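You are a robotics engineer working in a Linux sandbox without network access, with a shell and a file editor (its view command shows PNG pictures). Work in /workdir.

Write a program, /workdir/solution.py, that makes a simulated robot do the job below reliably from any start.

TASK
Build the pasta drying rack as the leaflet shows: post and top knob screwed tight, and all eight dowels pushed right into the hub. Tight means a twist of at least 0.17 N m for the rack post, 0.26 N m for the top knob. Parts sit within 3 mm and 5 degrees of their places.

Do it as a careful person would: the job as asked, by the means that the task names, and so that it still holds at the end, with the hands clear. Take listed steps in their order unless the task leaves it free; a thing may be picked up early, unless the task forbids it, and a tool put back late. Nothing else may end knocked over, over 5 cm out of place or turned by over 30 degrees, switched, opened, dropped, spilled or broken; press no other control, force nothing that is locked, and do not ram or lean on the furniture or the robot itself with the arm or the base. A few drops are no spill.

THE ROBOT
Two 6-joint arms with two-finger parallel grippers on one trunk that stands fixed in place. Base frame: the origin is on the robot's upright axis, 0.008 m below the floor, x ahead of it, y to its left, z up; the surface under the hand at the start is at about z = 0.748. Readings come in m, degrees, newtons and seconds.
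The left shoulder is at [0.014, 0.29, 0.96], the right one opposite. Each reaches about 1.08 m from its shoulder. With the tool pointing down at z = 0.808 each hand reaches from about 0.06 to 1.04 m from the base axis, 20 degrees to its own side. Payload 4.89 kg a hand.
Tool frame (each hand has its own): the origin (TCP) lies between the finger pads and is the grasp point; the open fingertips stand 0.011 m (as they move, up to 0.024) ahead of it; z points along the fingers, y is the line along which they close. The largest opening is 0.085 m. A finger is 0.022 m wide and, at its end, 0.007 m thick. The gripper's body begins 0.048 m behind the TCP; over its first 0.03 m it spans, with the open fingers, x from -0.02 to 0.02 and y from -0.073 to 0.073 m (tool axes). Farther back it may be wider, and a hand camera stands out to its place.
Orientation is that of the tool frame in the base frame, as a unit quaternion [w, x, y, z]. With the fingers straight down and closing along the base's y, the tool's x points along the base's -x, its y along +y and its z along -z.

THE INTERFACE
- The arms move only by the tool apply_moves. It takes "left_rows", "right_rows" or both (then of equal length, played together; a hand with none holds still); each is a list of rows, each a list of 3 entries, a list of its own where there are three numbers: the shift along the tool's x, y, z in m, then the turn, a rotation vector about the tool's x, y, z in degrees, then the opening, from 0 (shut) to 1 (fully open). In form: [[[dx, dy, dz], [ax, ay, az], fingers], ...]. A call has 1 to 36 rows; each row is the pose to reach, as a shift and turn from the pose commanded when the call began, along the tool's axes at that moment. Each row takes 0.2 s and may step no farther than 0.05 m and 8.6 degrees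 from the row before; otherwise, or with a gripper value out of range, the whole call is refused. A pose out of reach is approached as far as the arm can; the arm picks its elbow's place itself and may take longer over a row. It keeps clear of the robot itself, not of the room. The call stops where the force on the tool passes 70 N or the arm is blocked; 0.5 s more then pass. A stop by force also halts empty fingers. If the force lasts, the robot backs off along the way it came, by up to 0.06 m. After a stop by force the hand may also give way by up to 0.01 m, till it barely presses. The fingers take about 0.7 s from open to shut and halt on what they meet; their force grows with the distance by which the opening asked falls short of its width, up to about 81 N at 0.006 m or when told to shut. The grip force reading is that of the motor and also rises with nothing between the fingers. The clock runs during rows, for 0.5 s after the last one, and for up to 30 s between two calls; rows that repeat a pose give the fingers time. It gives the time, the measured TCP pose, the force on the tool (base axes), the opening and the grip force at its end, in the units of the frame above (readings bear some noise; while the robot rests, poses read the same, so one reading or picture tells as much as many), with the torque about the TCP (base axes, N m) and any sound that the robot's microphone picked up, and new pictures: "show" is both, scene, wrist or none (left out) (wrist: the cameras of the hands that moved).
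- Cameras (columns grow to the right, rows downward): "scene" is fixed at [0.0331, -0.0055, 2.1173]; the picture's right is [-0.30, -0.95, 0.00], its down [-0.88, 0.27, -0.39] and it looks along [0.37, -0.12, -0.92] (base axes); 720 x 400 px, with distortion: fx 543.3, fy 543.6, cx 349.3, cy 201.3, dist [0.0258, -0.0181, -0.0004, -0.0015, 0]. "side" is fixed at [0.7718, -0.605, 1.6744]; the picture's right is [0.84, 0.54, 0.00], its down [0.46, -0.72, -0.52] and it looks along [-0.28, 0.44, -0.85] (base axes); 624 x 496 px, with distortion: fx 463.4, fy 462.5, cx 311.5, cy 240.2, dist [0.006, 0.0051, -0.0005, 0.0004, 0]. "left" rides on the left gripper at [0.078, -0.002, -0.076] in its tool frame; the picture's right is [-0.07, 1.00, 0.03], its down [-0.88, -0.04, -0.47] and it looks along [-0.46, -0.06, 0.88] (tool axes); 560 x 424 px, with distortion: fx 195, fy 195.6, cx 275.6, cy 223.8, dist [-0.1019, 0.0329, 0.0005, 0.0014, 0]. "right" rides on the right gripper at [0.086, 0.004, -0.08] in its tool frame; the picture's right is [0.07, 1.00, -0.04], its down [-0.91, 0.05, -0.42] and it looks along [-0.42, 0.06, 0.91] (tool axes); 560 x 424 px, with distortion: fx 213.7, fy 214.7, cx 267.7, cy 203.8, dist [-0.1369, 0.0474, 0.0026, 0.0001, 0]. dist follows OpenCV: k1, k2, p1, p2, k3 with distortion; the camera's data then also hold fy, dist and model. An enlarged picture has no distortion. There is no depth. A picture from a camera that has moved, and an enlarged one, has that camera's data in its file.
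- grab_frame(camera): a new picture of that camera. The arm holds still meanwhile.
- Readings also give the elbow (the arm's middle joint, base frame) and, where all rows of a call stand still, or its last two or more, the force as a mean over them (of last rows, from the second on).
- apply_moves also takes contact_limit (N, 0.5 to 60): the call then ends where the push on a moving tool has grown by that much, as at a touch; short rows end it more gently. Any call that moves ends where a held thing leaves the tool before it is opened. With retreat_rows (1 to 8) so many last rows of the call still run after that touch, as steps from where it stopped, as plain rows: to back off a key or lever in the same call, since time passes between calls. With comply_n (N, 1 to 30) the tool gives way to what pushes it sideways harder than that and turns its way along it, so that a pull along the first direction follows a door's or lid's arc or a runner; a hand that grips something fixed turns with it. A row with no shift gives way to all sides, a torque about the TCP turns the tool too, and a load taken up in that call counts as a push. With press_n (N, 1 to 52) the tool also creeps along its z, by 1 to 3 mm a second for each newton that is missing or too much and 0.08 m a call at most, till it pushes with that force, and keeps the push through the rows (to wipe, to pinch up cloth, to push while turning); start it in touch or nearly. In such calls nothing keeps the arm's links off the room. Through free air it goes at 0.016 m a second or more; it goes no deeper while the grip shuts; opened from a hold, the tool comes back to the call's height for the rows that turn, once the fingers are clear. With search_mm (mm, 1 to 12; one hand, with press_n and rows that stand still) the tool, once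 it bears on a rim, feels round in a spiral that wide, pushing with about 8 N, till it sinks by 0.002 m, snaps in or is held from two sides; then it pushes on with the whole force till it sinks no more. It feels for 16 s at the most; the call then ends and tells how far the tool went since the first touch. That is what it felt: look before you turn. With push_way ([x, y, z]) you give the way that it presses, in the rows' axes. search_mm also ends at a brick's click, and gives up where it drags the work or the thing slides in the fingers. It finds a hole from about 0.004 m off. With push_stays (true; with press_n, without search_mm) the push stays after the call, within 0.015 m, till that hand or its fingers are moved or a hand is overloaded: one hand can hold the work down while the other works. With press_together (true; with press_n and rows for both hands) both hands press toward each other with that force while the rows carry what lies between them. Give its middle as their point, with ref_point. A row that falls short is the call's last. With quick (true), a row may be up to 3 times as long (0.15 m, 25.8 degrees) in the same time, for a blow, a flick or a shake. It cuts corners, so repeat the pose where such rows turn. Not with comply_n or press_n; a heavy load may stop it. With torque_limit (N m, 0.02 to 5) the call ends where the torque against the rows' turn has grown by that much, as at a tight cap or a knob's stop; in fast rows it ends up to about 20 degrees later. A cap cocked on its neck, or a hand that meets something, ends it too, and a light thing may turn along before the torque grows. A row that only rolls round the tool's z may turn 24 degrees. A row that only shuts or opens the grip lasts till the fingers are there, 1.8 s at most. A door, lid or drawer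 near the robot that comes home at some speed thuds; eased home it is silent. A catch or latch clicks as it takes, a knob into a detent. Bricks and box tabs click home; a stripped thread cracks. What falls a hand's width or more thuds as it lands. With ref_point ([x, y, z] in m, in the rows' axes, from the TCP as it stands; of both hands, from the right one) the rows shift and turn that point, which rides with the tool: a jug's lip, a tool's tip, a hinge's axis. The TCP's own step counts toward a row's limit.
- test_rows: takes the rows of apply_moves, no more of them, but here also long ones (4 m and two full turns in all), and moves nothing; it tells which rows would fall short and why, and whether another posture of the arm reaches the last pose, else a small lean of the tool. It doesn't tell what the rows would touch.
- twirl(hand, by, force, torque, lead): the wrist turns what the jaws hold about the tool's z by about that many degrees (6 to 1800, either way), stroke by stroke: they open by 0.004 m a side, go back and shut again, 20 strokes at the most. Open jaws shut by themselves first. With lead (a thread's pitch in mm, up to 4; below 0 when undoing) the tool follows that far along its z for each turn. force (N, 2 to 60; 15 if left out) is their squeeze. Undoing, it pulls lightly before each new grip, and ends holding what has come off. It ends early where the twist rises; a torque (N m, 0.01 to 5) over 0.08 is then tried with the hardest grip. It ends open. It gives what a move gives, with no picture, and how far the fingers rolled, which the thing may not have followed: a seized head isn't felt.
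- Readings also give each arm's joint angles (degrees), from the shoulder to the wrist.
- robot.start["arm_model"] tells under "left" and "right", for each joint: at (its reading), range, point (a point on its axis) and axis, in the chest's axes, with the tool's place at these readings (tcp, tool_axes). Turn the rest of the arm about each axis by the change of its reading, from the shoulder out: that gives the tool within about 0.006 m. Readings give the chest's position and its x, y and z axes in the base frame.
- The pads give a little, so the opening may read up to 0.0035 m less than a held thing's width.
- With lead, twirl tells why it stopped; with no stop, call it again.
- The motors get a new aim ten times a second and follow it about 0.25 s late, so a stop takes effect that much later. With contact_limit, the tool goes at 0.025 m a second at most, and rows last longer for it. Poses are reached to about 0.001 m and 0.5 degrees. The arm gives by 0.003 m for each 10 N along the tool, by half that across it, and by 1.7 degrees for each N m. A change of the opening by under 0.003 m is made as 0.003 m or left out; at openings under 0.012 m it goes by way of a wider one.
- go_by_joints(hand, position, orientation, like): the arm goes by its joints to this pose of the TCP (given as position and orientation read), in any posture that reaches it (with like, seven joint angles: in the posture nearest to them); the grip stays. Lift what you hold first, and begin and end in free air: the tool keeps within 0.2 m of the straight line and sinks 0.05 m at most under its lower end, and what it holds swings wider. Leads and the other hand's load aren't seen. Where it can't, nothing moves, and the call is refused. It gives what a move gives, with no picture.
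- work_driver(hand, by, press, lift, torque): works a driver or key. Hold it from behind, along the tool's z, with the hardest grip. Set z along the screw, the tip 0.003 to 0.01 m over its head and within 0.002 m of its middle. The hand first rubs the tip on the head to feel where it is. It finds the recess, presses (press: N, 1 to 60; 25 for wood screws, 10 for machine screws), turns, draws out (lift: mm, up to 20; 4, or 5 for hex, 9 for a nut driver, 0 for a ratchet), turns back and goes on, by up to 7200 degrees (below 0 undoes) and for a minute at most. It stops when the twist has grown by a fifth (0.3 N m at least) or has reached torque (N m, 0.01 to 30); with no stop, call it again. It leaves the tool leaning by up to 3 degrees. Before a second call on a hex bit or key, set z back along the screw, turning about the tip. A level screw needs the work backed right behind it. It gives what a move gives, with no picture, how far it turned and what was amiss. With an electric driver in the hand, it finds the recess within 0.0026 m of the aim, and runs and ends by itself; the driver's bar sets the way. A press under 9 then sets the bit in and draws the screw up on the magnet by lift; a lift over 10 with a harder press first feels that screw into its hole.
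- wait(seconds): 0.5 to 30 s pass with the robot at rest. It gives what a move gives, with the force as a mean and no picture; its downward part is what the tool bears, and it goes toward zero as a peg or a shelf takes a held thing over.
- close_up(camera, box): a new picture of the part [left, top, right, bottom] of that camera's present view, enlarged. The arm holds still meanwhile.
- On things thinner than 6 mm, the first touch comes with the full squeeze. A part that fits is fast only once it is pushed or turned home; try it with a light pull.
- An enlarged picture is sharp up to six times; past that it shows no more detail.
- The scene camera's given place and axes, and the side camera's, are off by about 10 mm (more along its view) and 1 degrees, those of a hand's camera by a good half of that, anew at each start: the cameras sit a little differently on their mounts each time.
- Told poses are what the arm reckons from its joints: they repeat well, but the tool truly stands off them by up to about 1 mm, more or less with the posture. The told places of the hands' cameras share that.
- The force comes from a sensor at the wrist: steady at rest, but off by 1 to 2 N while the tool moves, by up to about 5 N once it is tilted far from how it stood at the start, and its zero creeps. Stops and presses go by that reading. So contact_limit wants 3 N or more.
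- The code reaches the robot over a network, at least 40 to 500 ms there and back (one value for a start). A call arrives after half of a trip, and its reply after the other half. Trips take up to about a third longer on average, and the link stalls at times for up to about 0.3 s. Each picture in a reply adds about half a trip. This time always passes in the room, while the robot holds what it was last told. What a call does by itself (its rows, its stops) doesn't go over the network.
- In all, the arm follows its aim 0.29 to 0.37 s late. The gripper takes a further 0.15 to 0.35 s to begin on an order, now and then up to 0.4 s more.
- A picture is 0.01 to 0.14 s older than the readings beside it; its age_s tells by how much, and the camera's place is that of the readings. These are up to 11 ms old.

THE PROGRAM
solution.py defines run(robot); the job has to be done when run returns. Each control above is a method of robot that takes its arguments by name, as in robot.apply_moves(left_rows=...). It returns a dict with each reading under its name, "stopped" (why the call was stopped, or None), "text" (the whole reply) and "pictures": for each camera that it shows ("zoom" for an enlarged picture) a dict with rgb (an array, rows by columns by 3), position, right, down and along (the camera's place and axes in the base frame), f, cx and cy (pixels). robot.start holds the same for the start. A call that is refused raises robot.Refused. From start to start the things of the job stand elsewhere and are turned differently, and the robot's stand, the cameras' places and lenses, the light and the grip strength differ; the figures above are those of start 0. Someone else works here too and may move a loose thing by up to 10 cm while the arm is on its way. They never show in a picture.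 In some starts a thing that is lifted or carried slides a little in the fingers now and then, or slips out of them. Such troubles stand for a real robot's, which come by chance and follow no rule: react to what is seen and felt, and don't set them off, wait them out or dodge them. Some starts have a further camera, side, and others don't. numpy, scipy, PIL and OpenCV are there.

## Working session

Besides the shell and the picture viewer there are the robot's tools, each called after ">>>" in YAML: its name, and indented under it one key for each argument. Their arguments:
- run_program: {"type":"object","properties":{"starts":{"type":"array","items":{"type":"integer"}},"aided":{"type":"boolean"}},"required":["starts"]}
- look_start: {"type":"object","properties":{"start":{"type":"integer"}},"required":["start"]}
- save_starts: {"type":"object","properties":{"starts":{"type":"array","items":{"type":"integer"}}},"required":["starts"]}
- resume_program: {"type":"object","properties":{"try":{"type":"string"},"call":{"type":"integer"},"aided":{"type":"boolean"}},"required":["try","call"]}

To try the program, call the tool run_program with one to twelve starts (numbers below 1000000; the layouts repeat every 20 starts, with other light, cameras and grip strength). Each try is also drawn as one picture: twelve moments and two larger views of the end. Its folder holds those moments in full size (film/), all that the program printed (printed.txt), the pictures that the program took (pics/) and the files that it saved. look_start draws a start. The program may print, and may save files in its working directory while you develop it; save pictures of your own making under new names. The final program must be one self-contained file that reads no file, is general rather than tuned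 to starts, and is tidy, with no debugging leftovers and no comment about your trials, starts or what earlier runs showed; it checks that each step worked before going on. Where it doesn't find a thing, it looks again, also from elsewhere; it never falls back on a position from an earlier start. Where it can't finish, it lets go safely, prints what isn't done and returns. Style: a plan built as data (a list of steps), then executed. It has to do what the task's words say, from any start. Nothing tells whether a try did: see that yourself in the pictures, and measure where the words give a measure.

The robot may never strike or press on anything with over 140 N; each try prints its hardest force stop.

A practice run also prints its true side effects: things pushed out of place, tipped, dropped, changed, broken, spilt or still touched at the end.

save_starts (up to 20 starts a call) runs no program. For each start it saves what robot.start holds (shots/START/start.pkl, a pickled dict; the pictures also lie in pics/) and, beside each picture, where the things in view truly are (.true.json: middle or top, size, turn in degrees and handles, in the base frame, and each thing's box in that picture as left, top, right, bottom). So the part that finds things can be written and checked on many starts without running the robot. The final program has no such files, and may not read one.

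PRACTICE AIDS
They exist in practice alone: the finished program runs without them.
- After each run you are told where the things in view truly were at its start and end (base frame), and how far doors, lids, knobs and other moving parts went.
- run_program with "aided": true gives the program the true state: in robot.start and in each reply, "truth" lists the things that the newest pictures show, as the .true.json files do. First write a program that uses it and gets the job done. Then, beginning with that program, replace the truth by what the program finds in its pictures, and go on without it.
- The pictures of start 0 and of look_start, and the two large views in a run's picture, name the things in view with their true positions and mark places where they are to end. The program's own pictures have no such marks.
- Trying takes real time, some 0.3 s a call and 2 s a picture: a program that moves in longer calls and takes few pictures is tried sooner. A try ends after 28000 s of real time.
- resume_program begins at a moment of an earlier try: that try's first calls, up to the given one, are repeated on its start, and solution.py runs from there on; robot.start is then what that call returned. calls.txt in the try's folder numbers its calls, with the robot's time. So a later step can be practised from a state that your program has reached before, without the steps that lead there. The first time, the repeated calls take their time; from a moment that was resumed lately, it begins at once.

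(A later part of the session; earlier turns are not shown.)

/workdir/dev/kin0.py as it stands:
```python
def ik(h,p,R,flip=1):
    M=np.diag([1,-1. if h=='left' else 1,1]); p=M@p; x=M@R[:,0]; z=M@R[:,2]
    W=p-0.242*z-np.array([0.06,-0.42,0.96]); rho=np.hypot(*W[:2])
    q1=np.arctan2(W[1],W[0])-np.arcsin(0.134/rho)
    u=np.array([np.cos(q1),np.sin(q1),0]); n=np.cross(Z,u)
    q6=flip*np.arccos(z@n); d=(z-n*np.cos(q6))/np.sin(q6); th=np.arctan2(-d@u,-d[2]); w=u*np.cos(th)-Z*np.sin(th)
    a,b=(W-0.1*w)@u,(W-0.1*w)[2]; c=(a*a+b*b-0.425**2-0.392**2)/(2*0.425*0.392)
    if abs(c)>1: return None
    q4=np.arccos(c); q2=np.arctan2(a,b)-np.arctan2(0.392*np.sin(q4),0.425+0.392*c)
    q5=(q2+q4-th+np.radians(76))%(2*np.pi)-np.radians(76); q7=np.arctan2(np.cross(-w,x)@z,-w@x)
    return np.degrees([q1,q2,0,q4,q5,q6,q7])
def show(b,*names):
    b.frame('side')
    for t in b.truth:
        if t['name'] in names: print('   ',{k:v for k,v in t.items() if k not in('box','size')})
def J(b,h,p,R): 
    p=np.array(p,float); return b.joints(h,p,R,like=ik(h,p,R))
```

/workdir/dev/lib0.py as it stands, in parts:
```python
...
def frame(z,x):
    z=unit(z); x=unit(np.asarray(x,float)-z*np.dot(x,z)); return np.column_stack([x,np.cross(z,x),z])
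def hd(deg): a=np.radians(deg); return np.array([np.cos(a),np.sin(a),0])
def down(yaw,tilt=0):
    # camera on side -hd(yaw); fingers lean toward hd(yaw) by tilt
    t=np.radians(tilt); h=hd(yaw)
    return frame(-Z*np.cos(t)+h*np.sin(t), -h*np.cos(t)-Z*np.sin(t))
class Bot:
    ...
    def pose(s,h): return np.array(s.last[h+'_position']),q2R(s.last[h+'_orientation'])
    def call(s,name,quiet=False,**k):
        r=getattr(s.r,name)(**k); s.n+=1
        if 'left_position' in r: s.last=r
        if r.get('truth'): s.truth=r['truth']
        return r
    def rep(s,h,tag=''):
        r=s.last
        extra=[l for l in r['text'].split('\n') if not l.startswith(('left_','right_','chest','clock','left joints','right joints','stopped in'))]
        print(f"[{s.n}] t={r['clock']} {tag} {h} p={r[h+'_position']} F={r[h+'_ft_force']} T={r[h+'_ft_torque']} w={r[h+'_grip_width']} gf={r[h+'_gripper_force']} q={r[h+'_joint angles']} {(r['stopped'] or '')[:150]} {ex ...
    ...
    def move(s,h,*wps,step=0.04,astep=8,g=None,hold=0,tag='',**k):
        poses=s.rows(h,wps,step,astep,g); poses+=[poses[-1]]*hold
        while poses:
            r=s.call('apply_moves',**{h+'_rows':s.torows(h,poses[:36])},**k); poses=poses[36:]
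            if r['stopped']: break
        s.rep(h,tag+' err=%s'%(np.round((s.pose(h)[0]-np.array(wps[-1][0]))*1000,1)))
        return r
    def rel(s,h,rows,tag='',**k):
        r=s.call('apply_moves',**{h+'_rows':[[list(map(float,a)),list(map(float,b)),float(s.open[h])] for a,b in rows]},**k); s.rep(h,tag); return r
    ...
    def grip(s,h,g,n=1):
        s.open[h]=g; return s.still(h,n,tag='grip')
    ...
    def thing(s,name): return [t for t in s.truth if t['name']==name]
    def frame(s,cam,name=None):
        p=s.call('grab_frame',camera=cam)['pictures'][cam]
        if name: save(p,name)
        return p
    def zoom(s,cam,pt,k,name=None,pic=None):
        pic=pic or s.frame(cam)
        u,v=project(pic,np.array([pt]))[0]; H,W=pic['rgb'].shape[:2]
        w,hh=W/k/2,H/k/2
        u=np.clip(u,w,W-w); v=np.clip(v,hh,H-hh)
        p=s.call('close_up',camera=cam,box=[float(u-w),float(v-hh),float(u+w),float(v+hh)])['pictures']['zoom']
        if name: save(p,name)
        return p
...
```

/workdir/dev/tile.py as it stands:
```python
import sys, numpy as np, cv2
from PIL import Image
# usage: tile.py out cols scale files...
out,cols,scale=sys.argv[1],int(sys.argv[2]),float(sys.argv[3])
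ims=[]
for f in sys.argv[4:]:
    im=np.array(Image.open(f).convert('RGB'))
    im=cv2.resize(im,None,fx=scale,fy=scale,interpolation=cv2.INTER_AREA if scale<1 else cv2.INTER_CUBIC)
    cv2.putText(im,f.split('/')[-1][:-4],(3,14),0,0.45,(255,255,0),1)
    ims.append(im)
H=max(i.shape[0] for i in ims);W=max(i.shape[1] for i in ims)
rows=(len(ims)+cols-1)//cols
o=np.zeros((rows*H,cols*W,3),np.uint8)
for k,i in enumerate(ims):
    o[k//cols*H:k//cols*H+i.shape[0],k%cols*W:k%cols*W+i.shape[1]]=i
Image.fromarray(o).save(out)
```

```bash
cd /workdir; cat > dev/pr.sh <<'E'
d=$(ls -d /workdir/runs/* | tail -1); grep -v '^left_\|^right_\|^chest\|^\.\.\.\.' $d/printed.txt | sed "s/ q=\[[^]]*\]//; s/'//g; s/foot_top_z/z/; s/name: //; s/the force on the tool changed by as much as was asked.*/CONTACT/" | cut -c1-${1:-260}
E
sh dev/pr.sh; cd $(ls -d runs/* | tail -1);  python3 ../../dev/tile.py /workdir/viz/t.png 3 0.8 H?.png
```

```text
[1] t=145.3  err=[-0.6 -0.6  0. ] left p=[0.4994, 0.2994, 1.05] F=[-0.8, -0.2, 0.0] T=[0.03, -0.13, 0.01] w=0.0852 gf=0.2  
[2] t=150.2  err=[0.8 0.  0. ] right p=[0.5748, -0.019, 0.871] F=[0.2, 0.0, 0.2] T=[-0.02, 0.04, 0.0] w=0.06 gf=0.2  
[3] t=151.7  err=[-0.3  0.5 -0.5] right p=[0.5737, -0.0185, 0.8015] F=[0.0, -0.3, 0.4] T=[0.04, -0.01, 0.0] w=0.06 gf=0.0  
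[5] t=154.1 grip right p=[0.5736, -0.0185, 0.8018] F=[0.1, -0.4, 0.2] T=[0.07, -0.01, 0.0] w=0.0388 gf=77.9  
[7] t=156.8  err=[-0.8  0.5 -0.1] right p=[0.5732, -0.0185, 1.1509] F=[0.0, -0.2, -0.6] T=[0.0, 0.0, -0.02] w=0.0388 gf=78.6  
[8] t=159.1  err=[1.5 0.8 0.1] right p=[0.6605, -0.1962, 1.1431] F=[0.1, 0.0, -0.8] T=[0.0, 0.03, -0.02] w=0.0388 gf=77.5  
[10] t=160.9  err=[-0.4 -0.6  0. ] right p=[0.6586, -0.1976, 1.123] F=[0.4, -0.4, -0.5] T=[0.04, 0.05, 0.02] w=0.0388 gf=78.3  
    {rack hub, centre: [0.659, -0.198, 1.091], yaw: -90.0, tilt: 0, z: [1.069, 1.113]}
    {rack post, centre: [0.659, -0.197, 0.917], yaw: -172.0, tilt: 0, z: [0.772, 1.063]}
[12] t=165.3  err=[-0.2 -0.4 20.7] right p=[0.6588, -0.1974, 1.0637] F=[-0.6, 0.0, 0.8] T=[0.0, -0.03, -0.01] w=0.0388 gf=77.8 stopped in row 18 (right hand): CONTACT
    {rack hub, centre: [0.659, -0.198, 1.032], yaw: -90.0, tilt: 0, z: [1.01, 1.053]}
    {rack post, centre: [0.659, -0.197, 0.917], yaw: -172.0, tilt: 0, z: [0.772, 1.063]}
[14] t=166.8  right p=[0.6588, -0.1974, 1.0637] F=[-0.1, 0.4, 0.4] T=[-0.08, 0.02, 0.0] w=0.0388 gf=78.3  
[16] t=169.5  right p=[0.6587, -0.1974, 1.0637] F=[0.3, 0.0, 0.1] T=[-0.01, 0.05, 0.0] w=0.0388 gf=78.0  
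    {marble foot, centre: [0.659, -0.197, 0.765], yaw: -1.0, tilt: 0, z: [0.748, 0.783]}
    {rack hub, centre: [0.659, -0.198, 1.032], yaw: -135.0, tilt: 0, z: [1.01, 1.053]}
    {rack post, centre: [0.659, -0.197, 0.917], yaw: -172.0, tilt: 0, z: [0.772, 1.063]}
[18] t=172.2  right p=[0.6588, -0.1971, 1.0638] F=[-0.2, 0.0, 0.1] T=[0.01, -0.02, -0.01] w=0.0388 gf=78.3  
    {marble foot, centre: [0.659, -0.197, 0.765], yaw: -1.0, tilt: 0, z: [0.748, 0.783]}
    {rack hub, centre: [0.659, -0.197, 1.032], yaw: -91.0, tilt: 0, z: [1.01, 1.053]}
    {rack post, centre: [0.659, -0.197, 0.917], yaw: -172.0, tilt: 0, z: [0.772, 1.063]}
[20] t=174.6  right p=[0.6589, -0.1971, 1.0637] F=[-1.4, -1.1, 18.5] T=[0.11, 0.22, 0.01] w=0.0388 gf=77.9  
    {rack hub, centre: [0.659, -0.197, 1.032], yaw: -91.0, tilt: 0, z: [1.01, 1.053]}
[22] t=177.3  right p=[0.6586, -0.1973, 1.0637] F=[-1.8, -0.8, 18.7] T=[-0.04, 0.17, 0.1] w=0.0388 gf=78.6  
    {marble foot, centre: [0.659, -0.197, 0.765], yaw: -1.0, tilt: 0, z: [0.748, 0.783]}
    {rack hub, centre: [0.659, -0.198, 1.032], yaw: -135.0, tilt: 0, z: [1.01, 1.053]}
    {rack post, centre: [0.659, -0.197, 0.917], yaw: -173.0, tilt: 0, z: [0.772, 1.063]}
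[24] t=179.2 grip right p=[0.6589, -0.1973, 1.0637] F=[0.5, -0.1, -0.3] T=[-0.01, 0.08, -0.01] w=0.0596 gf=0.1  
    {rack hub, centre: [0.659, -0.198, 1.032], yaw: -135.0, tilt: 0, z: [1.01, 1.053]}
32.84888505935669
```

View /workdir/viz/t.png

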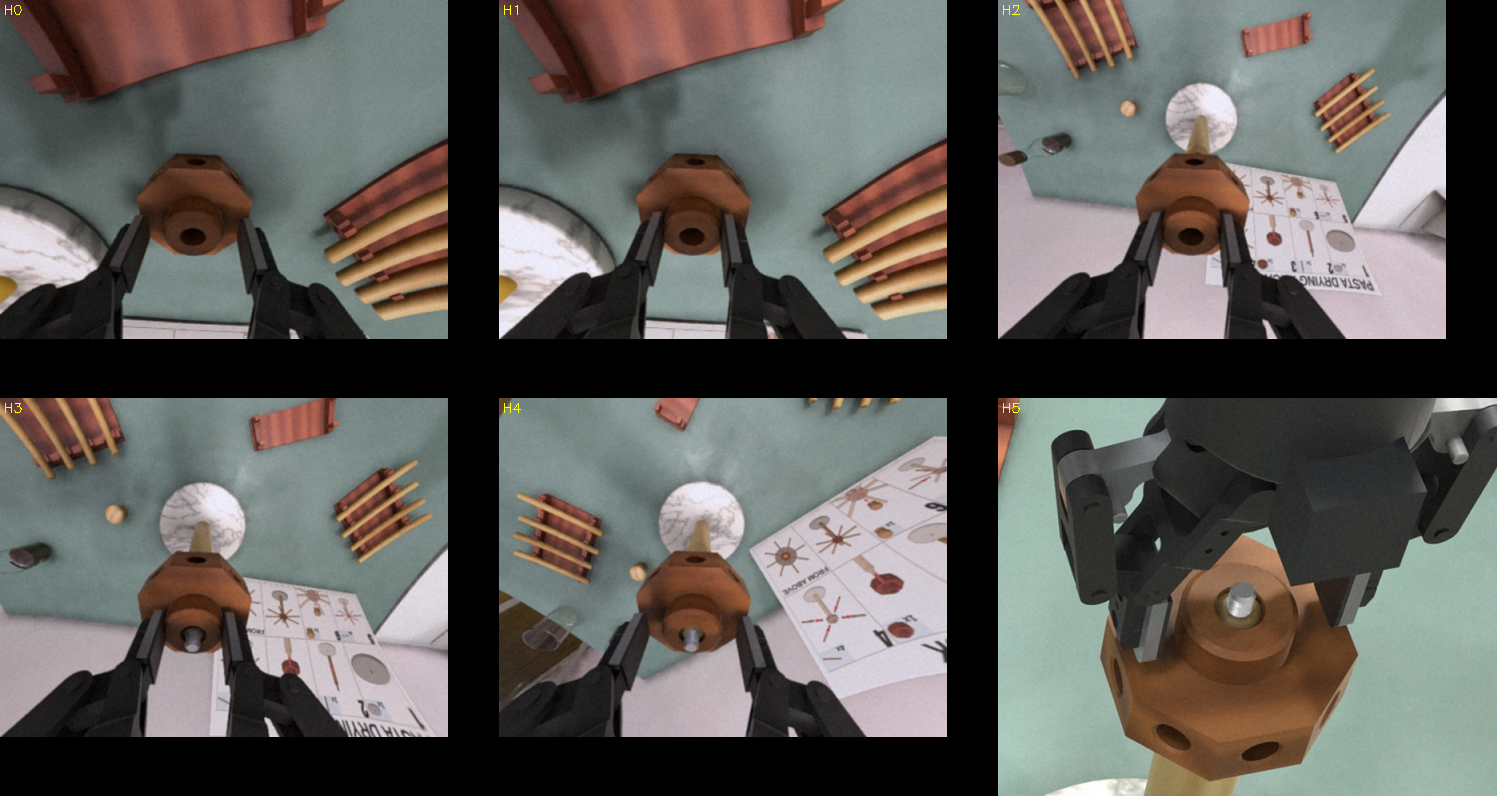

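```bash
cd /workdir && cat > dev/e5.py <<'E'
def dow(b,near):
    b.frame('side')
    t=min(b.thing('drying dowel'),key=lambda t:np.linalg.norm(np.array(t['centre'])-near)); hb=b.thing('rack hub'); ft=b.thing('marble foot')
    print('    dowel',t['centre'],t['yaw'],t['tilt'],t['foot_top_z'],'hub',hb and (hb[0]['centre'],hb[0]['yaw'],hb[0]['tilt'],np.round(np.linalg.norm(np.subtract(t['centre'],hb[0]['centre'])[:2])-0.0865,4)),'foot',ft and (ft[0]['centre'],ft[0]['tilt']))
def run(robot):
    b=Bot(robot); t0=time.time(); ax=np.array([0.659,-0.1975,1.010])
    b.move('right',(ax+0.054*Z,down(45)),hold=2); b.grip('right',0)
    h='left'; c=np.array([0.558,0.164,0.774]); a=hd(-44); R=down(-44,25); g=c-0.025*a; p=g-0.012*R[:,2]
    b.move(h,(p+0.1*Z,R),g=0.35,hold=2); b.move(h,(p,R),step=0.02,hold=2); b.frame(h,'D0'); b.grip(h,0)
    p,R=b.pose(h); tip=c+0.0865*a; off=R.T@(tip-p); off[1]=0
    b.move(h,(p+0.27*Z,R))
    a=hd(-45); R=down(-45,25); hole=ax+0.014*Z-0.039*a; p=hole-R@off
    b.move(h,(p-0.06*a,R),(p-0.02*a,R),hold=3); pic=b.frame(h,'D1'); b.zoom(h,hole,4,'D2',pic); b.frame('right','D3')
    b.move(h,(p-0.003*a,R),hold=3); dow(b,p)
    for i in range(16):
        b.rel(h,[(R.T@a*0.001,[0,0,0])]+[(R.T@a*0.002,[0,0,0])]*3); r=b.last
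        print('  depth',np.round((b.pose(h)[0]-p)@a*1000,1),'F',np.round(np.array(r['left_ft_force'])@a,1),'holder',np.round((b.pose('right')[0]-ax)@a*1000,1),r['right_ft_force'],r['right_ft_torque'])
        if i%4==3: dow(b,p)
        if np.array(r['left_ft_force'])@a<-35: break
    dow(b,p); b.frame('right','D4')
    b.grip(h,0.35); dow(b,p); b.zoom('side',hole,3,'D5')
    print(time.time()-t0); print('\n'*1600)
E
cat dev/lib0.py dev/kin0.py dev/e5.py > solution.py; sed -i "s/|^\\\\.\\\\.\\\\.\\\\./|^$/" dev/pr.sh; tail -3 runs/007_start0/calls.txt
```

```text
61 179.5 s grab_frame
62 179.7 s grab_frame
63 179.9 s close_up
```

>>> resume_program:
  try: "007_start0"
  call: 59
  aided: true

```text
start 0: the program ran to its end; ended at 226 s after 39 calls; force stops 0; side effects: rack hub is still touched; picture: runs/008_start0/film.png
truly, at the start (base frame, m): marble foot middle [0.659, -0.197, 0.765], turned 9.0 degrees; rack hub middle [0.574, -0.019, 0.77], turned -90.0 degrees; drying dowel middle [0.656, 0.264, 0.774], turned -134.0 degrees; drying dowel middle [0.626, 0.228, 0.774], turned -134.0 degrees; drying dowel middle [0.595, 0.192, 0.774], turned -134.0 degrees; drying dowel middle [0.558, 0.164, 0.774], turned -134.0 degrees; drying dowel middle [0.439, -0.394, 0.774], turned -71.0 degrees; drying dowel middle [0.458, -0.438, 0.774], turned -71.0 degrees; drying dowel middle [0.466, -0.483, 0.774], turned -71.0 degrees; drying dowel middle [0.484, -0.526, 0.774], turned -71.0 degrees; rack post middle [0.455, -0.06, 0.784], turned 18.0 degrees; top knob middle [0.634, -0.382, 0.766], turned 11.0 degrees; dowel cradle middle [0.462, -0.46, 0.76], turned -71.0 degrees; dowel cradle middle [0.609, 0.211, 0.76], turned -134.0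 degrees; tumbler middle [0.577, -0.676, 0.794], turned 122.0 degrees; balsamic bottle middle [0.73, -0.597, 0.824], turned 98.0 degrees
truly, at the end (base frame, m): marble foot middle [0.66, -0.197, 0.765], turned -2.0 degrees; rack hub middle [0.66, -0.197, 1.031], turned -91.0 degrees; drying dowel middle [0.656, 0.264, 0.774], turned -134.0 degrees; drying dowel middle [0.626, 0.228, 0.774], turned -134.0 degrees; drying dowel middle [0.595, 0.192, 0.774], turned -134.0 degrees; drying dowel middle [0.58, -0.119, 1.024], turned -134.0 degrees; drying dowel middle [0.439, -0.394, 0.774], turned -71.0 degrees; drying dowel middle [0.458, -0.438, 0.774], turned -71.0 degrees; drying dowel middle [0.466, -0.483, 0.774], turned -71.0 degrees; drying dowel middle [0.484, -0.526, 0.774], turned -71.0 degrees; rack post middle [0.66, -0.197, 0.917], turned -174.0 degrees; top knob middle [0.634, -0.382, 0.766], turned 11.0 degrees; post cradle middle [0.448, -0.034, 0.764], turned 18.0 degrees; leaflet middle [0.901, 0.043, 0.882], turned -98.0 degrees; dowel cradle middle [0.609, 0.211, 0.76], turned -134.0 degrees; dowel cradle middle [0.462, -0.46, 0.76], turned -71.0 degrees
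-30.4 holder 5.8 [14.6, -12.1, 10.6] [0.06, 0.05, -0.12]
[32] t=223.0  left p=[0.564, -0.1022, 1.0364] F=[-22.5, 21.9, 2.5] T=[0.1, -0.06, 0.13] w=0.0128 gf=80.7 q=[33.9, 21.3, 0.0, 89.7, 135.1, 85.6, -9.8]  
  depth 20.7 F -31.4 holder 5.9 [14.8, -13.0, 10.9] [0.13, 0.04, -0.1]
    dowel [0.585, -0.123, 1.025] -134.0 91 [1.017, 1.033] hub ([0.664, -0.202, 1.033], -91.0, 0, np.float64(0.0252)) foot ([0.66, -0.198, 0.767], 1)
    dowel [0.585, -0.123, 1.025] -134.0 91 [1.017, 1.033] hub ([0.664, -0.202, 1.033], -91.0, 0, np.float64(0.0252)) foot ([0.66, -0.198, 0.767], 1)
[36] t=224.9 grip left p=[0.5692, -0.108, 1.0353] F=[-0.3, -0.4, 0.3] T=[0.05, -0.02, 0.03] w=0.0296 gf=0.0 q=[33.8, 22.1, 0.0, 89.0, 135.8, 85.1, -10.2]  
    dowel [0.58, -0.119, 1.024] -134.0 91 [1.015, 1.032] hub ([0.66, -0.197, 1.031], -91.0, 0, np.float64(0.0252)) foot ([0.66, -0.197, 0.765], 0)
83.10092663764954
```

```bash
cd /workdir; sh dev/pr.sh; cd $(ls -d runs/* | tail -1);  python3 ../../dev/tile.py /workdir/viz/t.png 3 0.9 D?.png
```

```text
[1] t=182.7  err=[-0.3  0.2 -9.3] right p=[0.6587, -0.1973, 1.0547] F=[-0.5, -0.2, 0.2] T=[0.02, -0.07, 0.0] w=0.0596 gf=0.1  
[2] t=184.5 grip right p=[0.6596, -0.1972, 1.0584] F=[-0.5, -0.1, 8.9] T=[-0.1, -0.08, -0.01] w=0.0388 gf=80.8  
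[3] t=187.0  err=[-0.6  0.   0.2] left p=[0.5358, 0.1849, 0.8851] F=[0.0, -0.5, 0.1] T=[0.06, 0.0, 0.04] w=0.0304 gf=0.1  
[4] t=189.3  err=[ 0.5 -0.1 -0.3] left p=[0.5369, 0.1848, 0.7846] F=[-0.1, -0.1, 0.3] T=[0.01, 0.01, 0.02] w=0.0304 gf=0.0  
[6] t=191.3 grip left p=[0.5367, 0.1848, 0.7848] F=[-0.5, -0.7, 0.1] T=[0.05, -0.04, 0.01] w=0.0128 gf=80.4  
[7] t=193.5  err=[0.4 0.5 0.5] left p=[0.5371, 0.1853, 1.0553] F=[-0.3, -0.4, 0.2] T=[0.07, -0.04, 0.05] w=0.0128 gf=80.2  
[8] t=196.2  err=[-1.   0.1  0.2] left p=[0.5341, -0.0735, 1.0352] F=[-0.1, -0.6, -0.4] T=[0.06, -0.02, 0.04] w=0.0128 gf=80.7  
[12] t=198.5  err=[ 0.1  0.1 -0.3] left p=[0.5472, -0.0855, 1.0347] F=[-0.3, -0.5, -0.1] T=[0.06, -0.04, 0.05] w=0.0128 gf=80.8  
    dowel [0.568, -0.107, 1.024] -135.0 90 [1.016, 1.031] hub ([0.659, -0.198, 1.031], -91.0, 0, np.float64(0.0422)) foot ([0.659, -0.197, 0.765], 0)
[14] t=200.1  left p=[0.5483, -0.0871, 1.0349] F=[0.1, -0.8, -0.1] T=[0.09, 0.02, 0.03] w=0.0128 gf=81.0  
  depth -1.1 F 0.6 holder -0.0 [0.1, -0.4, 8.7] [0.01, 0.07, 0.01]
[15] t=201.6  left p=[0.5501, -0.0887, 1.0353] F=[-0.2, -0.4, -0.1] T=[0.04, -0.02, 0.04] w=0.0128 gf=80.7  
  depth 1.3 F 0.1 holder -0.0 [0.1, -0.4, 8.5] [0.01, 0.06, 0.0]
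[16] t=203.1  left p=[0.5511, -0.0896, 1.0348] F=[-0.4, 0.1, -0.6] T=[0.02, -0.03, 0.03] w=0.0128 gf=81.0  
  depth 2.7 F -0.4 holder -0.0 [0.3, -0.4, 8.6] [0.0, 0.1, 0.01]
[17] t=204.8  left p=[0.5529, -0.0911, 1.0346] F=[0.2, -0.5, -0.3] T=[0.13, 0.07, 0.04] w=0.0128 gf=81.1  
  depth 5.0 F 0.5 holder -0.0 [-0.1, -0.6, 8.7] [0.02, 0.06, 0.0]
    dowel [0.574, -0.112, 1.024] -135.0 90 [1.016, 1.031] hub ([0.659, -0.198, 1.031], -91.0, 0, np.float64(0.0344)) foot ([0.659, -0.197, 0.765], 0)
[19] t=206.4  left p=[0.5543, -0.0928, 1.0345] F=[0.1, -0.3, -0.5] T=[0.08, -0.01, 0.05] w=0.0128 gf=80.9  
  depth 7.2 F 0.3 holder -0.0 [-0.3, -0.6, 8.9] [0.04, 0.04, 0.02]
[20] t=207.8  left p=[0.5546, -0.093, 1.0347] F=[-5.2, 4.5, 0.0] T=[0.11, 0.0, 0.04] w=0.0128 gf=80.5  
  depth 7.5 F -6.9 holder 0.3 [1.2, -1.7, 8.2] [0.08, 0.08, 0.0]
[21] t=209.3  left p=[0.5551, -0.0933, 1.035] F=[-8.0, 8.2, 0.3] T=[0.15, 0.05, 0.07] w=0.0128 gf=80.9  
  depth 8.1 F -11.5 holder 0.9 [2.9, -3.0, 8.2] [0.11, 0.16, 0.04]
[22] t=210.8  left p=[0.5556, -0.0938, 1.0353] F=[-10.0, 10.0, 0.1] T=[0.08, 0.0, 0.06] w=0.0128 gf=81.2  
  depth 8.8 F -14.1 holder 1.6 [4.4, -3.5, 8.3] [0.04, 0.06, 0.01]
    dowel [0.577, -0.115, 1.024] -135.0 90 [1.016, 1.032] hub ([0.661, -0.199, 1.032], -91.0, 0, np.float64(0.0323)) foot ([0.659, -0.198, 0.766], 0)
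[24] t=212.5  left p=[0.5567, -0.0947, 1.0358] F=[-12.5, 12.4, 1.1] T=[0.12, -0.04, 0.12] w=0.0128 gf=80.6  
  depth 10.2 F -17.6 holder 2.6 [7.1, -5.4, 9.1] [-0.02, 0.0, -0.02]
[25] t=214.0  left p=[0.5575, -0.0956, 1.0357] F=[-15.5, 15.5, 2.4] T=[0.03, -0.15, 0.11] w=0.0128 gf=80.6  
  depth 11.4 F -21.9 holder 3.7 [9.4, -7.5, 9.7] [-0.04, -0.06, 0.0]
[26] t=215.4  left p=[0.5585, -0.0961, 1.036] F=[-19.1, 17.5, 2.8] T=[0.03, -0.11, 0.03] w=0.0128 gf=80.4  
  depth 12.5 F -25.9 holder 4.6 [12.0, -9.3, 10.2] [-0.03, -0.03, -0.09]
[27] t=216.9  left p=[0.5588, -0.0967, 1.0364] F=[-20.5, 19.6, 3.2] T=[0.03, -0.09, 0.07] w=0.0128 gf=80.8  
  depth 13.1 F -28.4 holder 5.2 [12.7, -10.8, 10.4] [0.01, 0.01, -0.1]
    dowel [0.58, -0.118, 1.025] -134.0 90 [1.018, 1.033] hub ([0.663, -0.201, 1.033], -91.0, 0, np.float64(0.0309)) foot ([0.659, -0.198, 0.767], 1)
[29] t=218.6  left p=[0.5601, -0.0982, 1.0364] F=[-21.9, 20.5, 3.3] T=[0.1, -0.09, 0.1] w=0.0128 gf=80.4  
  depth 15.1 F -30.0 holder 5.5 [14.0, -11.8, 10.7] [0.05, 0.06, -0.11]
[30] t=220.1  left p=[0.5616, -0.0997, 1.0363] F=[-21.9, 20.9, 2.3] T=[0.12, -0.02, 0.08] w=0.0128 gf=80.8  
  depth 17.2 F -30.3 holder 5.7 [14.2, -12.0, 10.6] [0.05, 0.03, -0.1]
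[31] t=221.5  left p=[0.5628, -0.1007, 1.0363] F=[-22.2, 20.8, 2.5] T=[0.2, 0.01, 0.07] w=0.0128 gf=80.8  
  depth 18.8 F -30.4 holder 5.8 [14.6, -12.1, 10.6] [0.06, 0.05, -0.12]
[32] t=223.0  left p=[0.564, -0.1022, 1.0364] F=[-22.5, 21.9, 2.5] T=[0.1, -0.06, 0.13] w=0.0128 gf=80.7  
  depth 20.7 F -31.4 holder 5.9 [14.8, -13.0, 10.9] [0.13, 0.04, -0.1]
    dowel [0.585, -0.123, 1.025] -134.0 91 [1.017, 1.033] hub ([0.664, -0.202, 1.033], -91.0, 0, np.float64(0.0252)) foot ([0.66, -0.198, 0.767], 1)
    dowel [0.585, -0.123, 1.025] -134.0 91 [1.017, 1.033] hub ([0.664, -0.202, 1.033], -91.0, 0, np.float64(0.0252)) foot ([0.66, -0.198, 0.767], 1)
[36] t=224.9 grip left p=[0.5692, -0.108, 1.0353] F=[-0.3, -0.4, 0.3] T=[0.05, -0.02, 0.03] w=0.0296 gf=0.0  
    dowel [0.58, -0.119, 1.024] -134.0 91 [1.015, 1.032] hub ([0.66, -0.197, 1.031], -91.0, 0, np.float64(0.0252)) foot ([0.66, -0.197, 0.765], 0)
83.10092663764954
```

View /workdir/viz/t.png

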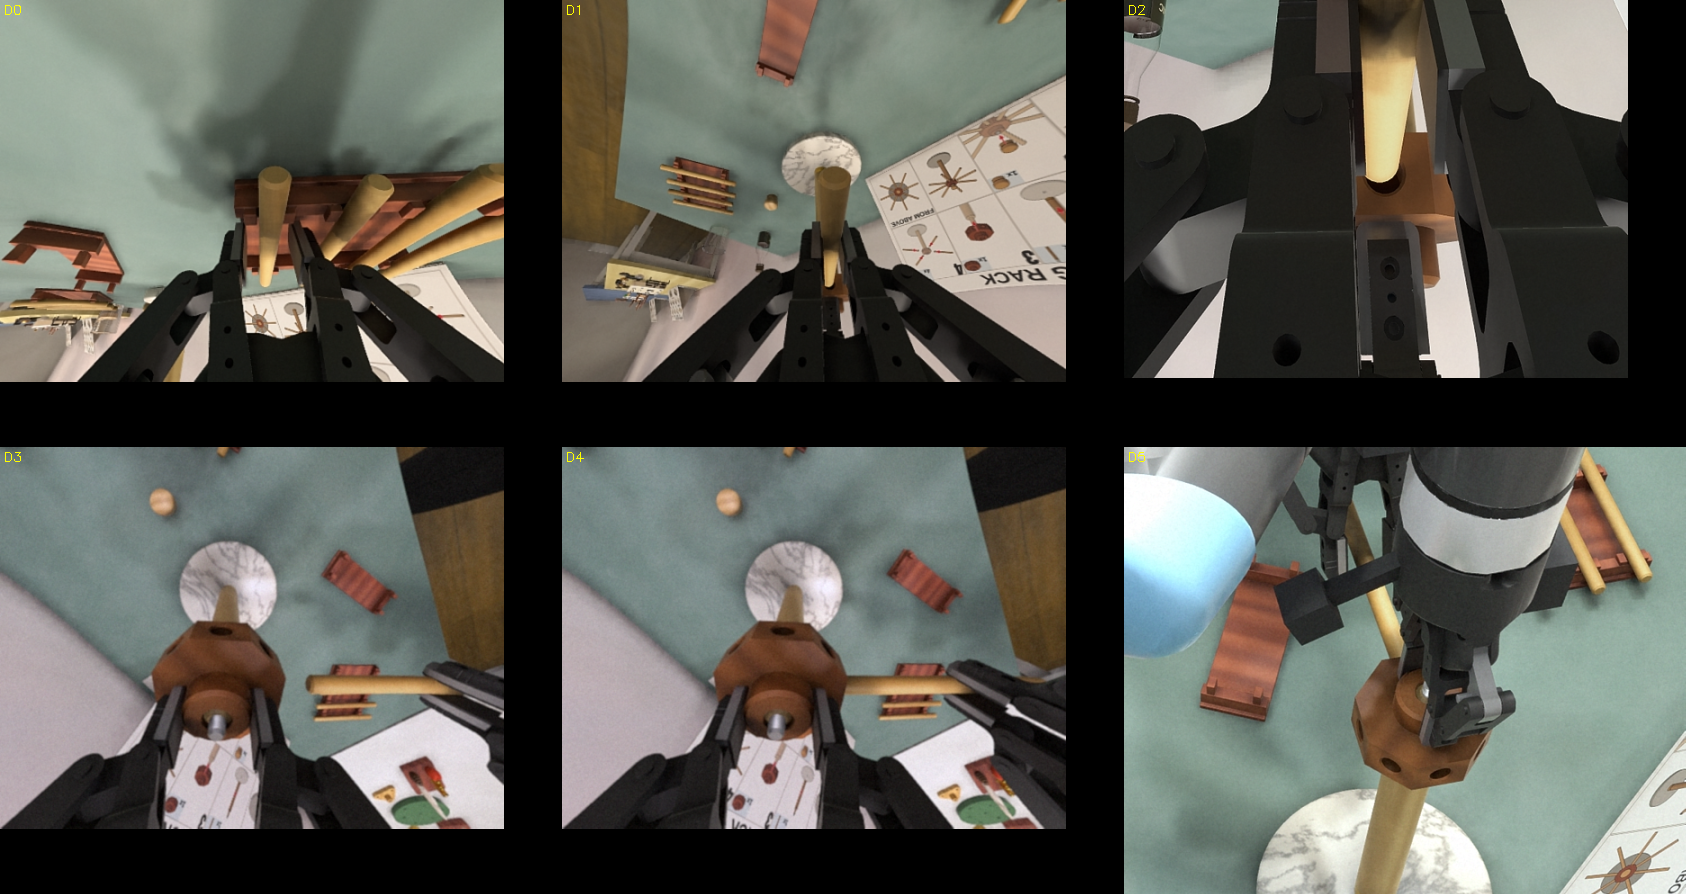

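```bash
cd /workdir && python3 - <<'E'
s=open('dev/e5.py').read().split('def run')[0]
s+='''
def tq(b,h,n=1):
    r=b.call('wait',seconds=n); print('   wait F',r[h+'_ft_force'],'T',r[h+'_ft_torque'],'j7',r[h+'_joint angles'][6])
def run(robot):
    b=Bot(robot); t0=time.time(); ax=np.array([0.659,-0.1975,1.010]); a=hd(-45); b.open={'left':0,'right':0}
    p,R=b.pose('left'); pr,Rr=b.pose('right')
    for i in range(7):
        r=b.call('apply_moves',left_rows=[[(R.T@a*(0.002 if i>2 else 0)).tolist(),[0,0,0],0]]*3,right_rows=[[(Rr.T@a*(-0.002 if i<=2 else 0)).tolist(),[0,0,0],0]]*3)
        print('  adv',np.round((b.pose('left')[0]-p)@a*1000,1),'F',np.round(np.array(r['left_ft_force'])@a,1),'holder',np.round((b.pose('right')[0]-ax)@a*1000,1),r['right_ft_force'],'gap',np.round((b.pose('right')[0]-b.pose('left')[0])@a*1000,1),[l for l in r['text'].split('\\n') if 'sound' in l or 'click' in l])
        if np.array(r['left_ft_force'])@a<-50: break
    dow(b,p)
    r=b.call('apply_moves',left_rows=[[(R.T@a*-0.008).tolist(),[0,0,0],0]]*3,right_rows=[[(Rr.T@a*0.007).tolist(),[0,0,0],0]]*3); b.rep('left'); b.rep('right')
    b.grip('left',0.35); dow(b,p)
    p,R=b.pose('left'); b.move('left',(p+0.06*Z,R),([0.5,0.3,1.1],down(0)))
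    h='right'; b.grip(h,0.7); R=down(10); kn=np.array([0.634,-0.382,0.785])
    b.move(h,(ax+0.13*Z,R),([0.634,-0.382,1.13],R)); b.move(h,(kn+0.06*Z,R),hold=2); b.move(h,(kn-0.002*Z,R),hold=2); b.grip(h,0); b.frame(h,'K0')
    b.move(h,(kn+0.35*Z,R)); top=np.array([0.6595,-0.1975,1.063]); b.move(h,(top+0.06*Z,R),hold=2);b.frame(h,'K1'); b.move(h,(top+0.039*Z,R),hold=2); show(b,'top knob','rack post')
    b.move(h,(top+0.02*Z,R),step=0.002,contact_limit=6); show(b,'top knob','rack post'); b.frame(h,'K2')
    for i in range(6):
        b.grip(h,0.56); b.rel(h,[([0,0,0],[0,0,x]) for x in np.linspace(0,-165-b.last[h+'_joint angles'][6],16)[1:]]); b.grip(h,0.44); tq(b,h,0.5)
        r=b.rel(h,[([0,0,x/360*0.00125],[0,0,x]) for x in range(10,331,10)],torque_limit=0.15); tq(b,h,0.5); show(b,'top knob','rack post','marble foot','rack hub')
        if r['stopped']: break
    print(time.time()-t0); print('\\n'*1600)
'''
open('dev/e6.py','w').write(s)
E
cat dev/lib0.py dev/kin0.py dev/e6.py > solution.py
```

```text
(no output)
```

>>> resume_program:
  try: "008_start0"
  call: 94
  aided: true

```text
start 0: the program ran to its end; ended at 355 s after 68 calls; force stops 0; side effects: rack knob is still touched; picture: runs/009_start0/film.png
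truly, at the start (base frame, m): marble foot middle [0.659, -0.197, 0.765], turned 9.0 degrees; rack hub middle [0.574, -0.019, 0.77], turned -90.0 degrees; drying dowel middle [0.656, 0.264, 0.774], turned -134.0 degrees; drying dowel middle [0.626, 0.228, 0.774], turned -134.0 degrees; drying dowel middle [0.595, 0.192, 0.774], turned -134.0 degrees; drying dowel middle [0.558, 0.164, 0.774], turned -134.0 degrees; drying dowel middle [0.439, -0.394, 0.774], turned -71.0 degrees; drying dowel middle [0.458, -0.438, 0.774], turned -71.0 degrees; drying dowel middle [0.466, -0.483, 0.774], turned -71.0 degrees; drying dowel middle [0.484, -0.526, 0.774], turned -71.0 degrees; rack post middle [0.455, -0.06, 0.784], turned 18.0 degrees; top knob middle [0.634, -0.382, 0.766], turned 11.0 degrees; dowel cradle middle [0.462, -0.46, 0.76], turned -71.0 degrees; dowel cradle middle [0.609, 0.211, 0.76], turned -134.0 degrees; tumbler middle [0.577, -0.676, 0.794], turned 122.0 degrees; balsamic bottle middle [0.73, -0.597, 0.824], turned 98.0 degrees
truly, at the end (base frame, m): marble foot middle [0.659, -0.198, 0.765], turned -2.0 degrees; rack hub middle [0.659, -0.198, 1.032], turned -91.0 degrees; drying dowel middle [0.656, 0.264, 0.774], turned -134.0 degrees; drying dowel middle [0.626, 0.228, 0.774], turned -134.0 degrees; drying dowel middle [0.595, 0.192, 0.774], turned -134.0 degrees; drying dowel middle [0.586, -0.125, 1.021], turned -135.0 degrees; drying dowel middle [0.439, -0.394, 0.774], turned -71.0 degrees; drying dowel middle [0.458, -0.438, 0.774], turned -71.0 degrees; drying dowel middle [0.466, -0.483, 0.774], turned -71.0 degrees; drying dowel middle [0.484, -0.526, 0.774], turned -71.0 degrees; rack post middle [0.659, -0.198, 0.917], turned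 -174.0 degrees; top knob middle [0.659, -0.198, 1.074], turned -151.0 degrees; dowel cradle middle [0.609, 0.211, 0.76], turned -134.0 degrees; leaflet middle [0.901, 0.043, 0.882], turned -98.0 degrees; post cradle middle [0.448, -0.034, 0.764], turned 18.0 degrees
[64] t=344.9 grip right p=[0.66, -0.1975, 1.0918] F=[-0.2, -0.3, 0.2] T=[0.0, -0.03, 0.0] w=0.0388 gf=5.3 q=[8.2, 18.5, 0.0, 75.8, 94.2, 89.9, -165.1]  
   wait F [0.4, -0.5, -0.1] T [0.03, 0.06, -0.01] j7 -165.1
[66] t=353.3  right p=[0.6598, -0.197, 1.0907] F=[0.5, -0.7, 0.2] T=[0.05, 0.06, 0.0] w=0.0388 gf=5.0 q=[8.2, 18.4, 0.0, 76.2, 94.7, 89.8, 165.0]  
   wait F [0.4, -0.7, 0.1] T [0.05, 0.06, -0.03] j7 164.9
    {'name': 'marble foot', 'centre': [0.659, -0.198, 0.765], 'yaw': -2.0, 'tilt': 0, 'foot_top_z': [0.748, 0.783]}
    {'name': 'rack hub', 'centre': [0.659, -0.198, 1.032], 'yaw': -91.0, 'tilt': 1, 'foot_top_z': [1.009, 1.055]}
    {'name': 'rack post', 'centre': [0.659, -0.198, 0.917], 'yaw': -174.0, 'tilt': 0, 'foot_top_z': [0.772, 1.063]}
    {'name': 'top knob', 'centre': [0.659, -0.198, 1.074], 'yaw': -151.0, 'tilt': 0, 'foot_top_z': [1.056, 1.092]}
118.59392023086548
```

```bash
cd /workdir; sh dev/pr.sh 200
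```

```text
  adv -0.1 F -32.5 holder 4.9 [15.7, -13.4, 10.2] gap 139.8 []
  adv 0.1 F -31.9 holder 2.9 [16.1, -13.7, 9.4] gap 137.6 []
  adv 0.3 F -31.3 holder 1.6 [16.9, -14.0, 7.7] gap 136.2 []
  adv 1.7 F -32.1 holder 1.7 [17.2, -13.8, 7.3] gap 134.8 []
  adv 4.6 F -31.7 holder 1.9 [17.5, -14.4, 7.6] gap 132.2 []
  adv 4.9 F -37.4 holder 2.2 [19.8, -17.1, 9.4] gap 132.2 []
  adv 5.7 F -41.3 holder 3.2 [23.2, -19.5, 7.1] gap 132.4 []
    dowel [0.588, -0.127, 1.025] -135.0 91 [1.016, 1.034] hub ([0.662, -0.201, 1.033], -91.0, 1, np.float64(0.0182)) foot ([0.66, -0.198, 0.766], 1)
[9] t=234.1  left p=[0.5674, -0.105, 1.0355] F=[-10.6, 9.6, 1.6] T=[0.22, 0.06, 0.05] w=0.0128 gf=80.7  
[9] t=234.1  right p=[0.6612, -0.1987, 1.0592] F=[4.9, -2.5, 9.3] T=[-0.01, -0.2, -0.04] w=0.0388 gf=81.0  
[10] t=235.4 grip left p=[0.5694, -0.1078, 1.035] F=[-0.5, -0.6, 0.0] T=[0.07, -0.06, 0.05] w=0.03 gf=0.1  
    dowel [0.586, -0.125, 1.024] -134.0 91 [1.015, 1.033] hub ([0.66, -0.198, 1.031], -91.0, 0, np.float64(0.0174)) foot ([0.66, -0.197, 0.765], 0)
[12] t=239.0  err=[ 0.9 -0.1  1.3] left p=[0.5009, 0.2999, 1.1013] F=[-0.4, -0.1, 0.3] T=[0.02, -0.07, 0.0] w=0.0296 gf=0.1  
[13] t=240.7 grip right p=[0.66, -0.1973, 1.0587] F=[-0.1, -0.2, 0.1] T=[-0.01, -0.01, -0.01] w=0.0596 gf=0.3  
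[14] t=243.4  err=[-0.2 -0.9 -4.2] right p=[0.6338, -0.3829, 1.1258] F=[0.3, -0.3, 0.2] T=[0.01, 0.05, 0.01] w=0.0596 gf=0.1  
[15] t=246.1  err=[ 0.6 -0.2  0.7] right p=[0.6346, -0.3822, 0.8457] F=[0.4, -0.3, 0.0] T=[0.03, 0.07, 0.01] w=0.0596 gf=0.1  
[16] t=247.6  err=[-0.1  0.2 -0.2] right p=[0.6339, -0.3818, 0.7828] F=[0.0, -0.4, 0.0] T=[0.03, 0.0, 0.01] w=0.0596 gf=0.0  
[17] t=249.6 grip right p=[0.6339, -0.3818, 0.7832] F=[-0.3, -0.1, 3.1] T=[0.02, 0.02, 0.0] w=0.0388 gf=75.4  
[19] t=252.4  err=[ 0.3  0.1 -0.4] right p=[0.6343, -0.3819, 1.1346] F=[0.1, 0.2, -0.7] T=[-0.06, 0.01, 0.0] w=0.038 gf=74.5  
[20] t=254.6  err=[-0.9  0.7  0.5] right p=[0.6586, -0.1968, 1.1235] F=[-0.2, -0.7, -0.5] T=[0.08, -0.03, 0.0] w=0.038 gf=75.3  
[22] t=256.2  err=[ 0.3  0.2 -0.2] right p=[0.6598, -0.1973, 1.1018] F=[-0.3, 0.2, -0.4] T=[-0.05, -0.03, 0.01] w=0.038 gf=75.6  
    {rack post, centre: [0.66, -0.197, 0.917], yaw: -174.0, tilt: 0, z: [0.772, 1.063]}
    {top knob, centre: [0.66, -0.198, 1.086], yaw: 22.0, tilt: 0, z: [1.067, 1.104]}
[24] t=257.8  err=[-0.5  0.3 14.4] right p=[0.659, -0.1972, 1.0974] F=[-1.8, -1.2, -0.6] T=[0.06, -0.05, -0.01] w=0.038 gf=75.9 stopped in row 4 (right hand): CONTACT
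    {rack post, centre: [0.66, -0.198, 0.917], yaw: -174.0, tilt: 0, z: [0.772, 1.063]}
    {top knob, centre: [0.66, -0.198, 1.081], yaw: 22.0, tilt: 0, z: [1.063, 1.1]}
[27] t=259.5 grip right p=[0.6601, -0.1978, 1.0975] F=[0.1, -0.8, 0.0] T=[0.1, 0.02, 0.0] w=0.0472 gf=0.0  
[28] t=263.2  right p=[0.6602, -0.1978, 1.0978] F=[0.2, -0.2, -0.1] T=[0.02, 0.03, -0.01] w=0.0472 gf=0.2  
[29] t=264.5 grip right p=[0.6602, -0.1978, 1.0979] F=[0.0, 0.1, 0.2] T=[0.02, 0.0, 0.0] w=0.0384 gf=4.5  
   wait F [-0.1, 0.2, 0.6] T [-0.01, 0.0, 0.0] j7 -165.2
[31] t=273.0  right p=[0.66, -0.1973, 1.0965] F=[-0.3, -0.1, -0.3] T=[0.0, -0.08, 0.04] w=0.0384 gf=3.8  
   wait F [0.0, -0.2, -0.2] T [-0.01, -0.05, -0.03] j7 164.9
    {marble foot, centre: [0.659, -0.198, 0.765], yaw: -2.0, tilt: 0, z: [0.748, 0.783]}
    {rack hub, centre: [0.659, -0.198, 1.032], yaw: -91.0, tilt: 1, z: [1.009, 1.055]}
    {rack post, centre: [0.659, -0.198, 0.917], yaw: -174.0, tilt: 0, z: [0.772, 1.063]}
    {top knob, centre: [0.659, -0.198, 1.08], yaw: 53.0, tilt: 0, z: [1.062, 1.099]}
[34] t=275.5 grip right p=[0.66, -0.1973, 1.0965] F=[-0.4, -0.1, 0.0] T=[-0.01, -0.05, 0.01] w=0.0476 gf=0.1  
[35] t=279.2  right p=[0.6599, -0.1973, 1.0966] F=[0.1, 0.0, 0.0] T=[-0.01, 0.02, 0.01] w=0.0476 gf=0.1  
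[36] t=280.5 grip right p=[0.6599, -0.1975, 1.0966] F=[-0.2, -0.8, 0.0] T=[-0.01, -0.01, 0.01] w=0.0384 gf=2.1  
   wait F [0.1, -1.0, 0.3] T [0.0, 0.02, 0.01] j7 -165.0
[38] t=289.0  right p=[0.6594, -0.1972, 1.0953] F=[-0.1, -0.9, -0.1] T=[0.11, 0.03, 0.03] w=0.0384 gf=2.1  
   wait F [-0.4, -0.5, -0.1] T [0.06, -0.02, 0.0] j7 164.9
    {marble foot, centre: [0.659, -0.198, 0.765], yaw: -2.0, tilt: 0, z: [0.748, 0.783]}
    {rack hub, centre: [0.659, -0.198, 1.032], yaw: -91.0, tilt: 1, z: [1.009, 1.055]}
    {rack post, centre: [0.659, -0.198, 0.917], yaw: -174.0, tilt: 0, z: [0.772, 1.063]}
    {top knob, centre: [0.66, -0.198, 1.079], yaw: 84.0, tilt: 0, z: [1.061, 1.097]}
[41] t=291.6 grip right p=[0.6594, -0.1972, 1.0953] F=[0.2, -0.5, 0.3] T=[0.05, 0.03, 0.01] w=0.048 gf=0.1  
[42] t=295.4  right p=[0.6599, -0.1975, 1.0955] F=[-0.1, -0.2, 0.1] T=[-0.02, 0.01, -0.01] w=0.048 gf=0.0  
[43] t=296.8 grip right p=[0.6598, -0.1974, 1.0955] F=[-0.1, 0.2, -0.2] T=[-0.02, -0.02, 0.0] w=0.0388 gf=7.3  
   wait F [0.2, 0.4, 0.0] T [-0.06, 0.02, 0.0] j7 -165.0
[45] t=305.1  right p=[0.6597, -0.1971, 1.0943] F=[0.2, -0.9, -0.2] T=[0.06, 0.04, 0.0] w=0.0388 gf=6.3  
   wait F [0.0, -0.7, -0.3] T [0.03, -0.01, -0.03] j7 165.2
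    {marble foot, centre: [0.659, -0.198, 0.765], yaw: -2.0, tilt: 0, z: [0.748, 0.783]}
    {rack hub, centre: [0.659, -0.198, 1.032], yaw: -91.0, tilt: 1, z: [1.009, 1.055]}
    {rack post, centre: [0.659, -0.198, 0.917], yaw: -174.0, tilt: 0, z: [0.772, 1.063]}
    {top knob, centre: [0.659, -0.198, 1.078], yaw: 114.0, tilt: 0, z: [1.059, 1.096]}
[48] t=307.7 grip right p=[0.6597, -0.1971, 1.0943] F=[0.0, -0.7, 0.0] T=[0.06, -0.01, 0.0] w=0.048 gf=0.1  
[49] t=311.4  right p=[0.6595, -0.1971, 1.0941] F=[0.2, -0.3, 0.0] T=[0.01, 0.04, 0.01] w=0.048 gf=0.1  
[50] t=312.6 grip right p=[0.6595, -0.1973, 1.0939] F=[0.4, -0.9, 0.1] T=[0.08, 0.06, 0.01] w=0.0384 gf=2.0  
   wait F [-0.1, -0.6, 0.1] T [0.04, -0.01, 0.02] j7 -165.2
[52] t=321.0  right p=[0.6593, -0.1974, 1.0929] F=[-0.4, 0.2, -0.3] T=[-0.04, 0.03, 0.0] w=0.038 gf=0.6  
   wait F [-0.1, 0.4, -0.2] T [-0.04, 0.02, -0.03] j7 164.8
    {marble foot, centre: [0.659, -0.198, 0.765], yaw: -2.0, tilt: 0, z: [0.748, 0.783]}
    {rack hub, centre: [0.659, -0.198, 1.032], yaw: -91.0, tilt: 1, z: [1.009, 1.055]}
    {rack post, centre: [0.659, -0.198, 0.917], yaw: -174.0, tilt: 0, z: [0.772, 1.063]}
    {top knob, centre: [0.66, -0.198, 1.076], yaw: 148.0, tilt: 0, z: [1.058, 1.095]}
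[55] t=323.6 grip right p=[0.6593, -0.1974, 1.0929] F=[-0.2, 0.0, -0.2] T=[-0.02, -0.02, -0.01] w=0.048 gf=0.0  
[56] t=327.3  right p=[0.66, -0.1971, 1.0932] F=[-0.2, -0.6, 0.2] T=[0.08, -0.02, 0.0] w=0.048 gf=0.1  
[57] t=328.8 grip right p=[0.6599, -0.1973, 1.0931] F=[-0.4, -0.8, -0.2] T=[0.06, -0.04, 0.0] w=0.0388 gf=2.1  
   wait F [-0.3, -0.6, 0.0] T [0.03, -0.02, 0.0] j7 -165.0
[59] t=337.2  right p=[0.6595, -0.1974, 1.0917] F=[-0.3, -0.2, -0.3] T=[0.01, 0.0, 0.03] w=0.0388 gf=2.8  
   wait F [-0.1, -0.1, -0.4] T [0.0, 0.01, -0.02] j7 165.1
    {marble foot, centre: [0.659, -0.198, 0.765], yaw: -2.0, tilt: 0, z: [0.748, 0.783]}
    {rack hub, centre: [0.659, -0.198, 1.032], yaw: -91.0, tilt: 1, z: [1.009, 1.055]}
    {rack post, centre: [0.659, -0.198, 0.917], yaw: -174.0, tilt: 0, z: [0.772, 1.063]}
    {top knob, centre: [0.66, -0.198, 1.075], yaw: 179.0, tilt: 0, z: [1.057, 1.094]}
[62] t=339.7 grip right p=[0.6595, -0.1974, 1.0918] F=[0.3, -0.1, -0.3] T=[0.01, 0.05, 0.0] w=0.0472 gf=0.0  
[63] t=343.4  right p=[0.6597, -0.1976, 1.0918] F=[0.3, -0.5, 0.0] T=[0.05, 0.04, 0.01] w=0.0472 gf=0.1  
[64] t=344.9 grip right p=[0.66, -0.1975, 1.0918] F=[-0.2, -0.3, 0.2] T=[0.0, -0.03, 0.0] w=0.0388 gf=5.3  
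   wait F [0.4, -0.5, -0.1] T [0.03, 0.06, -0.01] j7 -165.1
[66] t=353.3  right p=[0.6598, -0.197, 1.0907] F=[0.5, -0.7, 0.2] T=[0.05, 0.06, 0.0] w=0.0388 gf=5.0  
   wait F [0.4, -0.7, 0.1] T [0.05, 0.06, -0.03] j7 164.9
    {marble foot, centre: [0.659, -0.198, 0.765], yaw: -2.0, tilt: 0, z: [0.748, 0.783]}
    {rack hub, centre: [0.659, -0.198, 1.032], yaw: -91.0, tilt: 1, z: [1.009, 1.055]}
    {rack post, centre: [0.659, -0.198, 0.917], yaw: -174.0, tilt: 0, z: [0.772, 1.063]}
    {top knob, centre: [0.659, -0.198, 1.074], yaw: -151.0, tilt: 0, z: [1.056, 1.092]}
118.59392023086548
```

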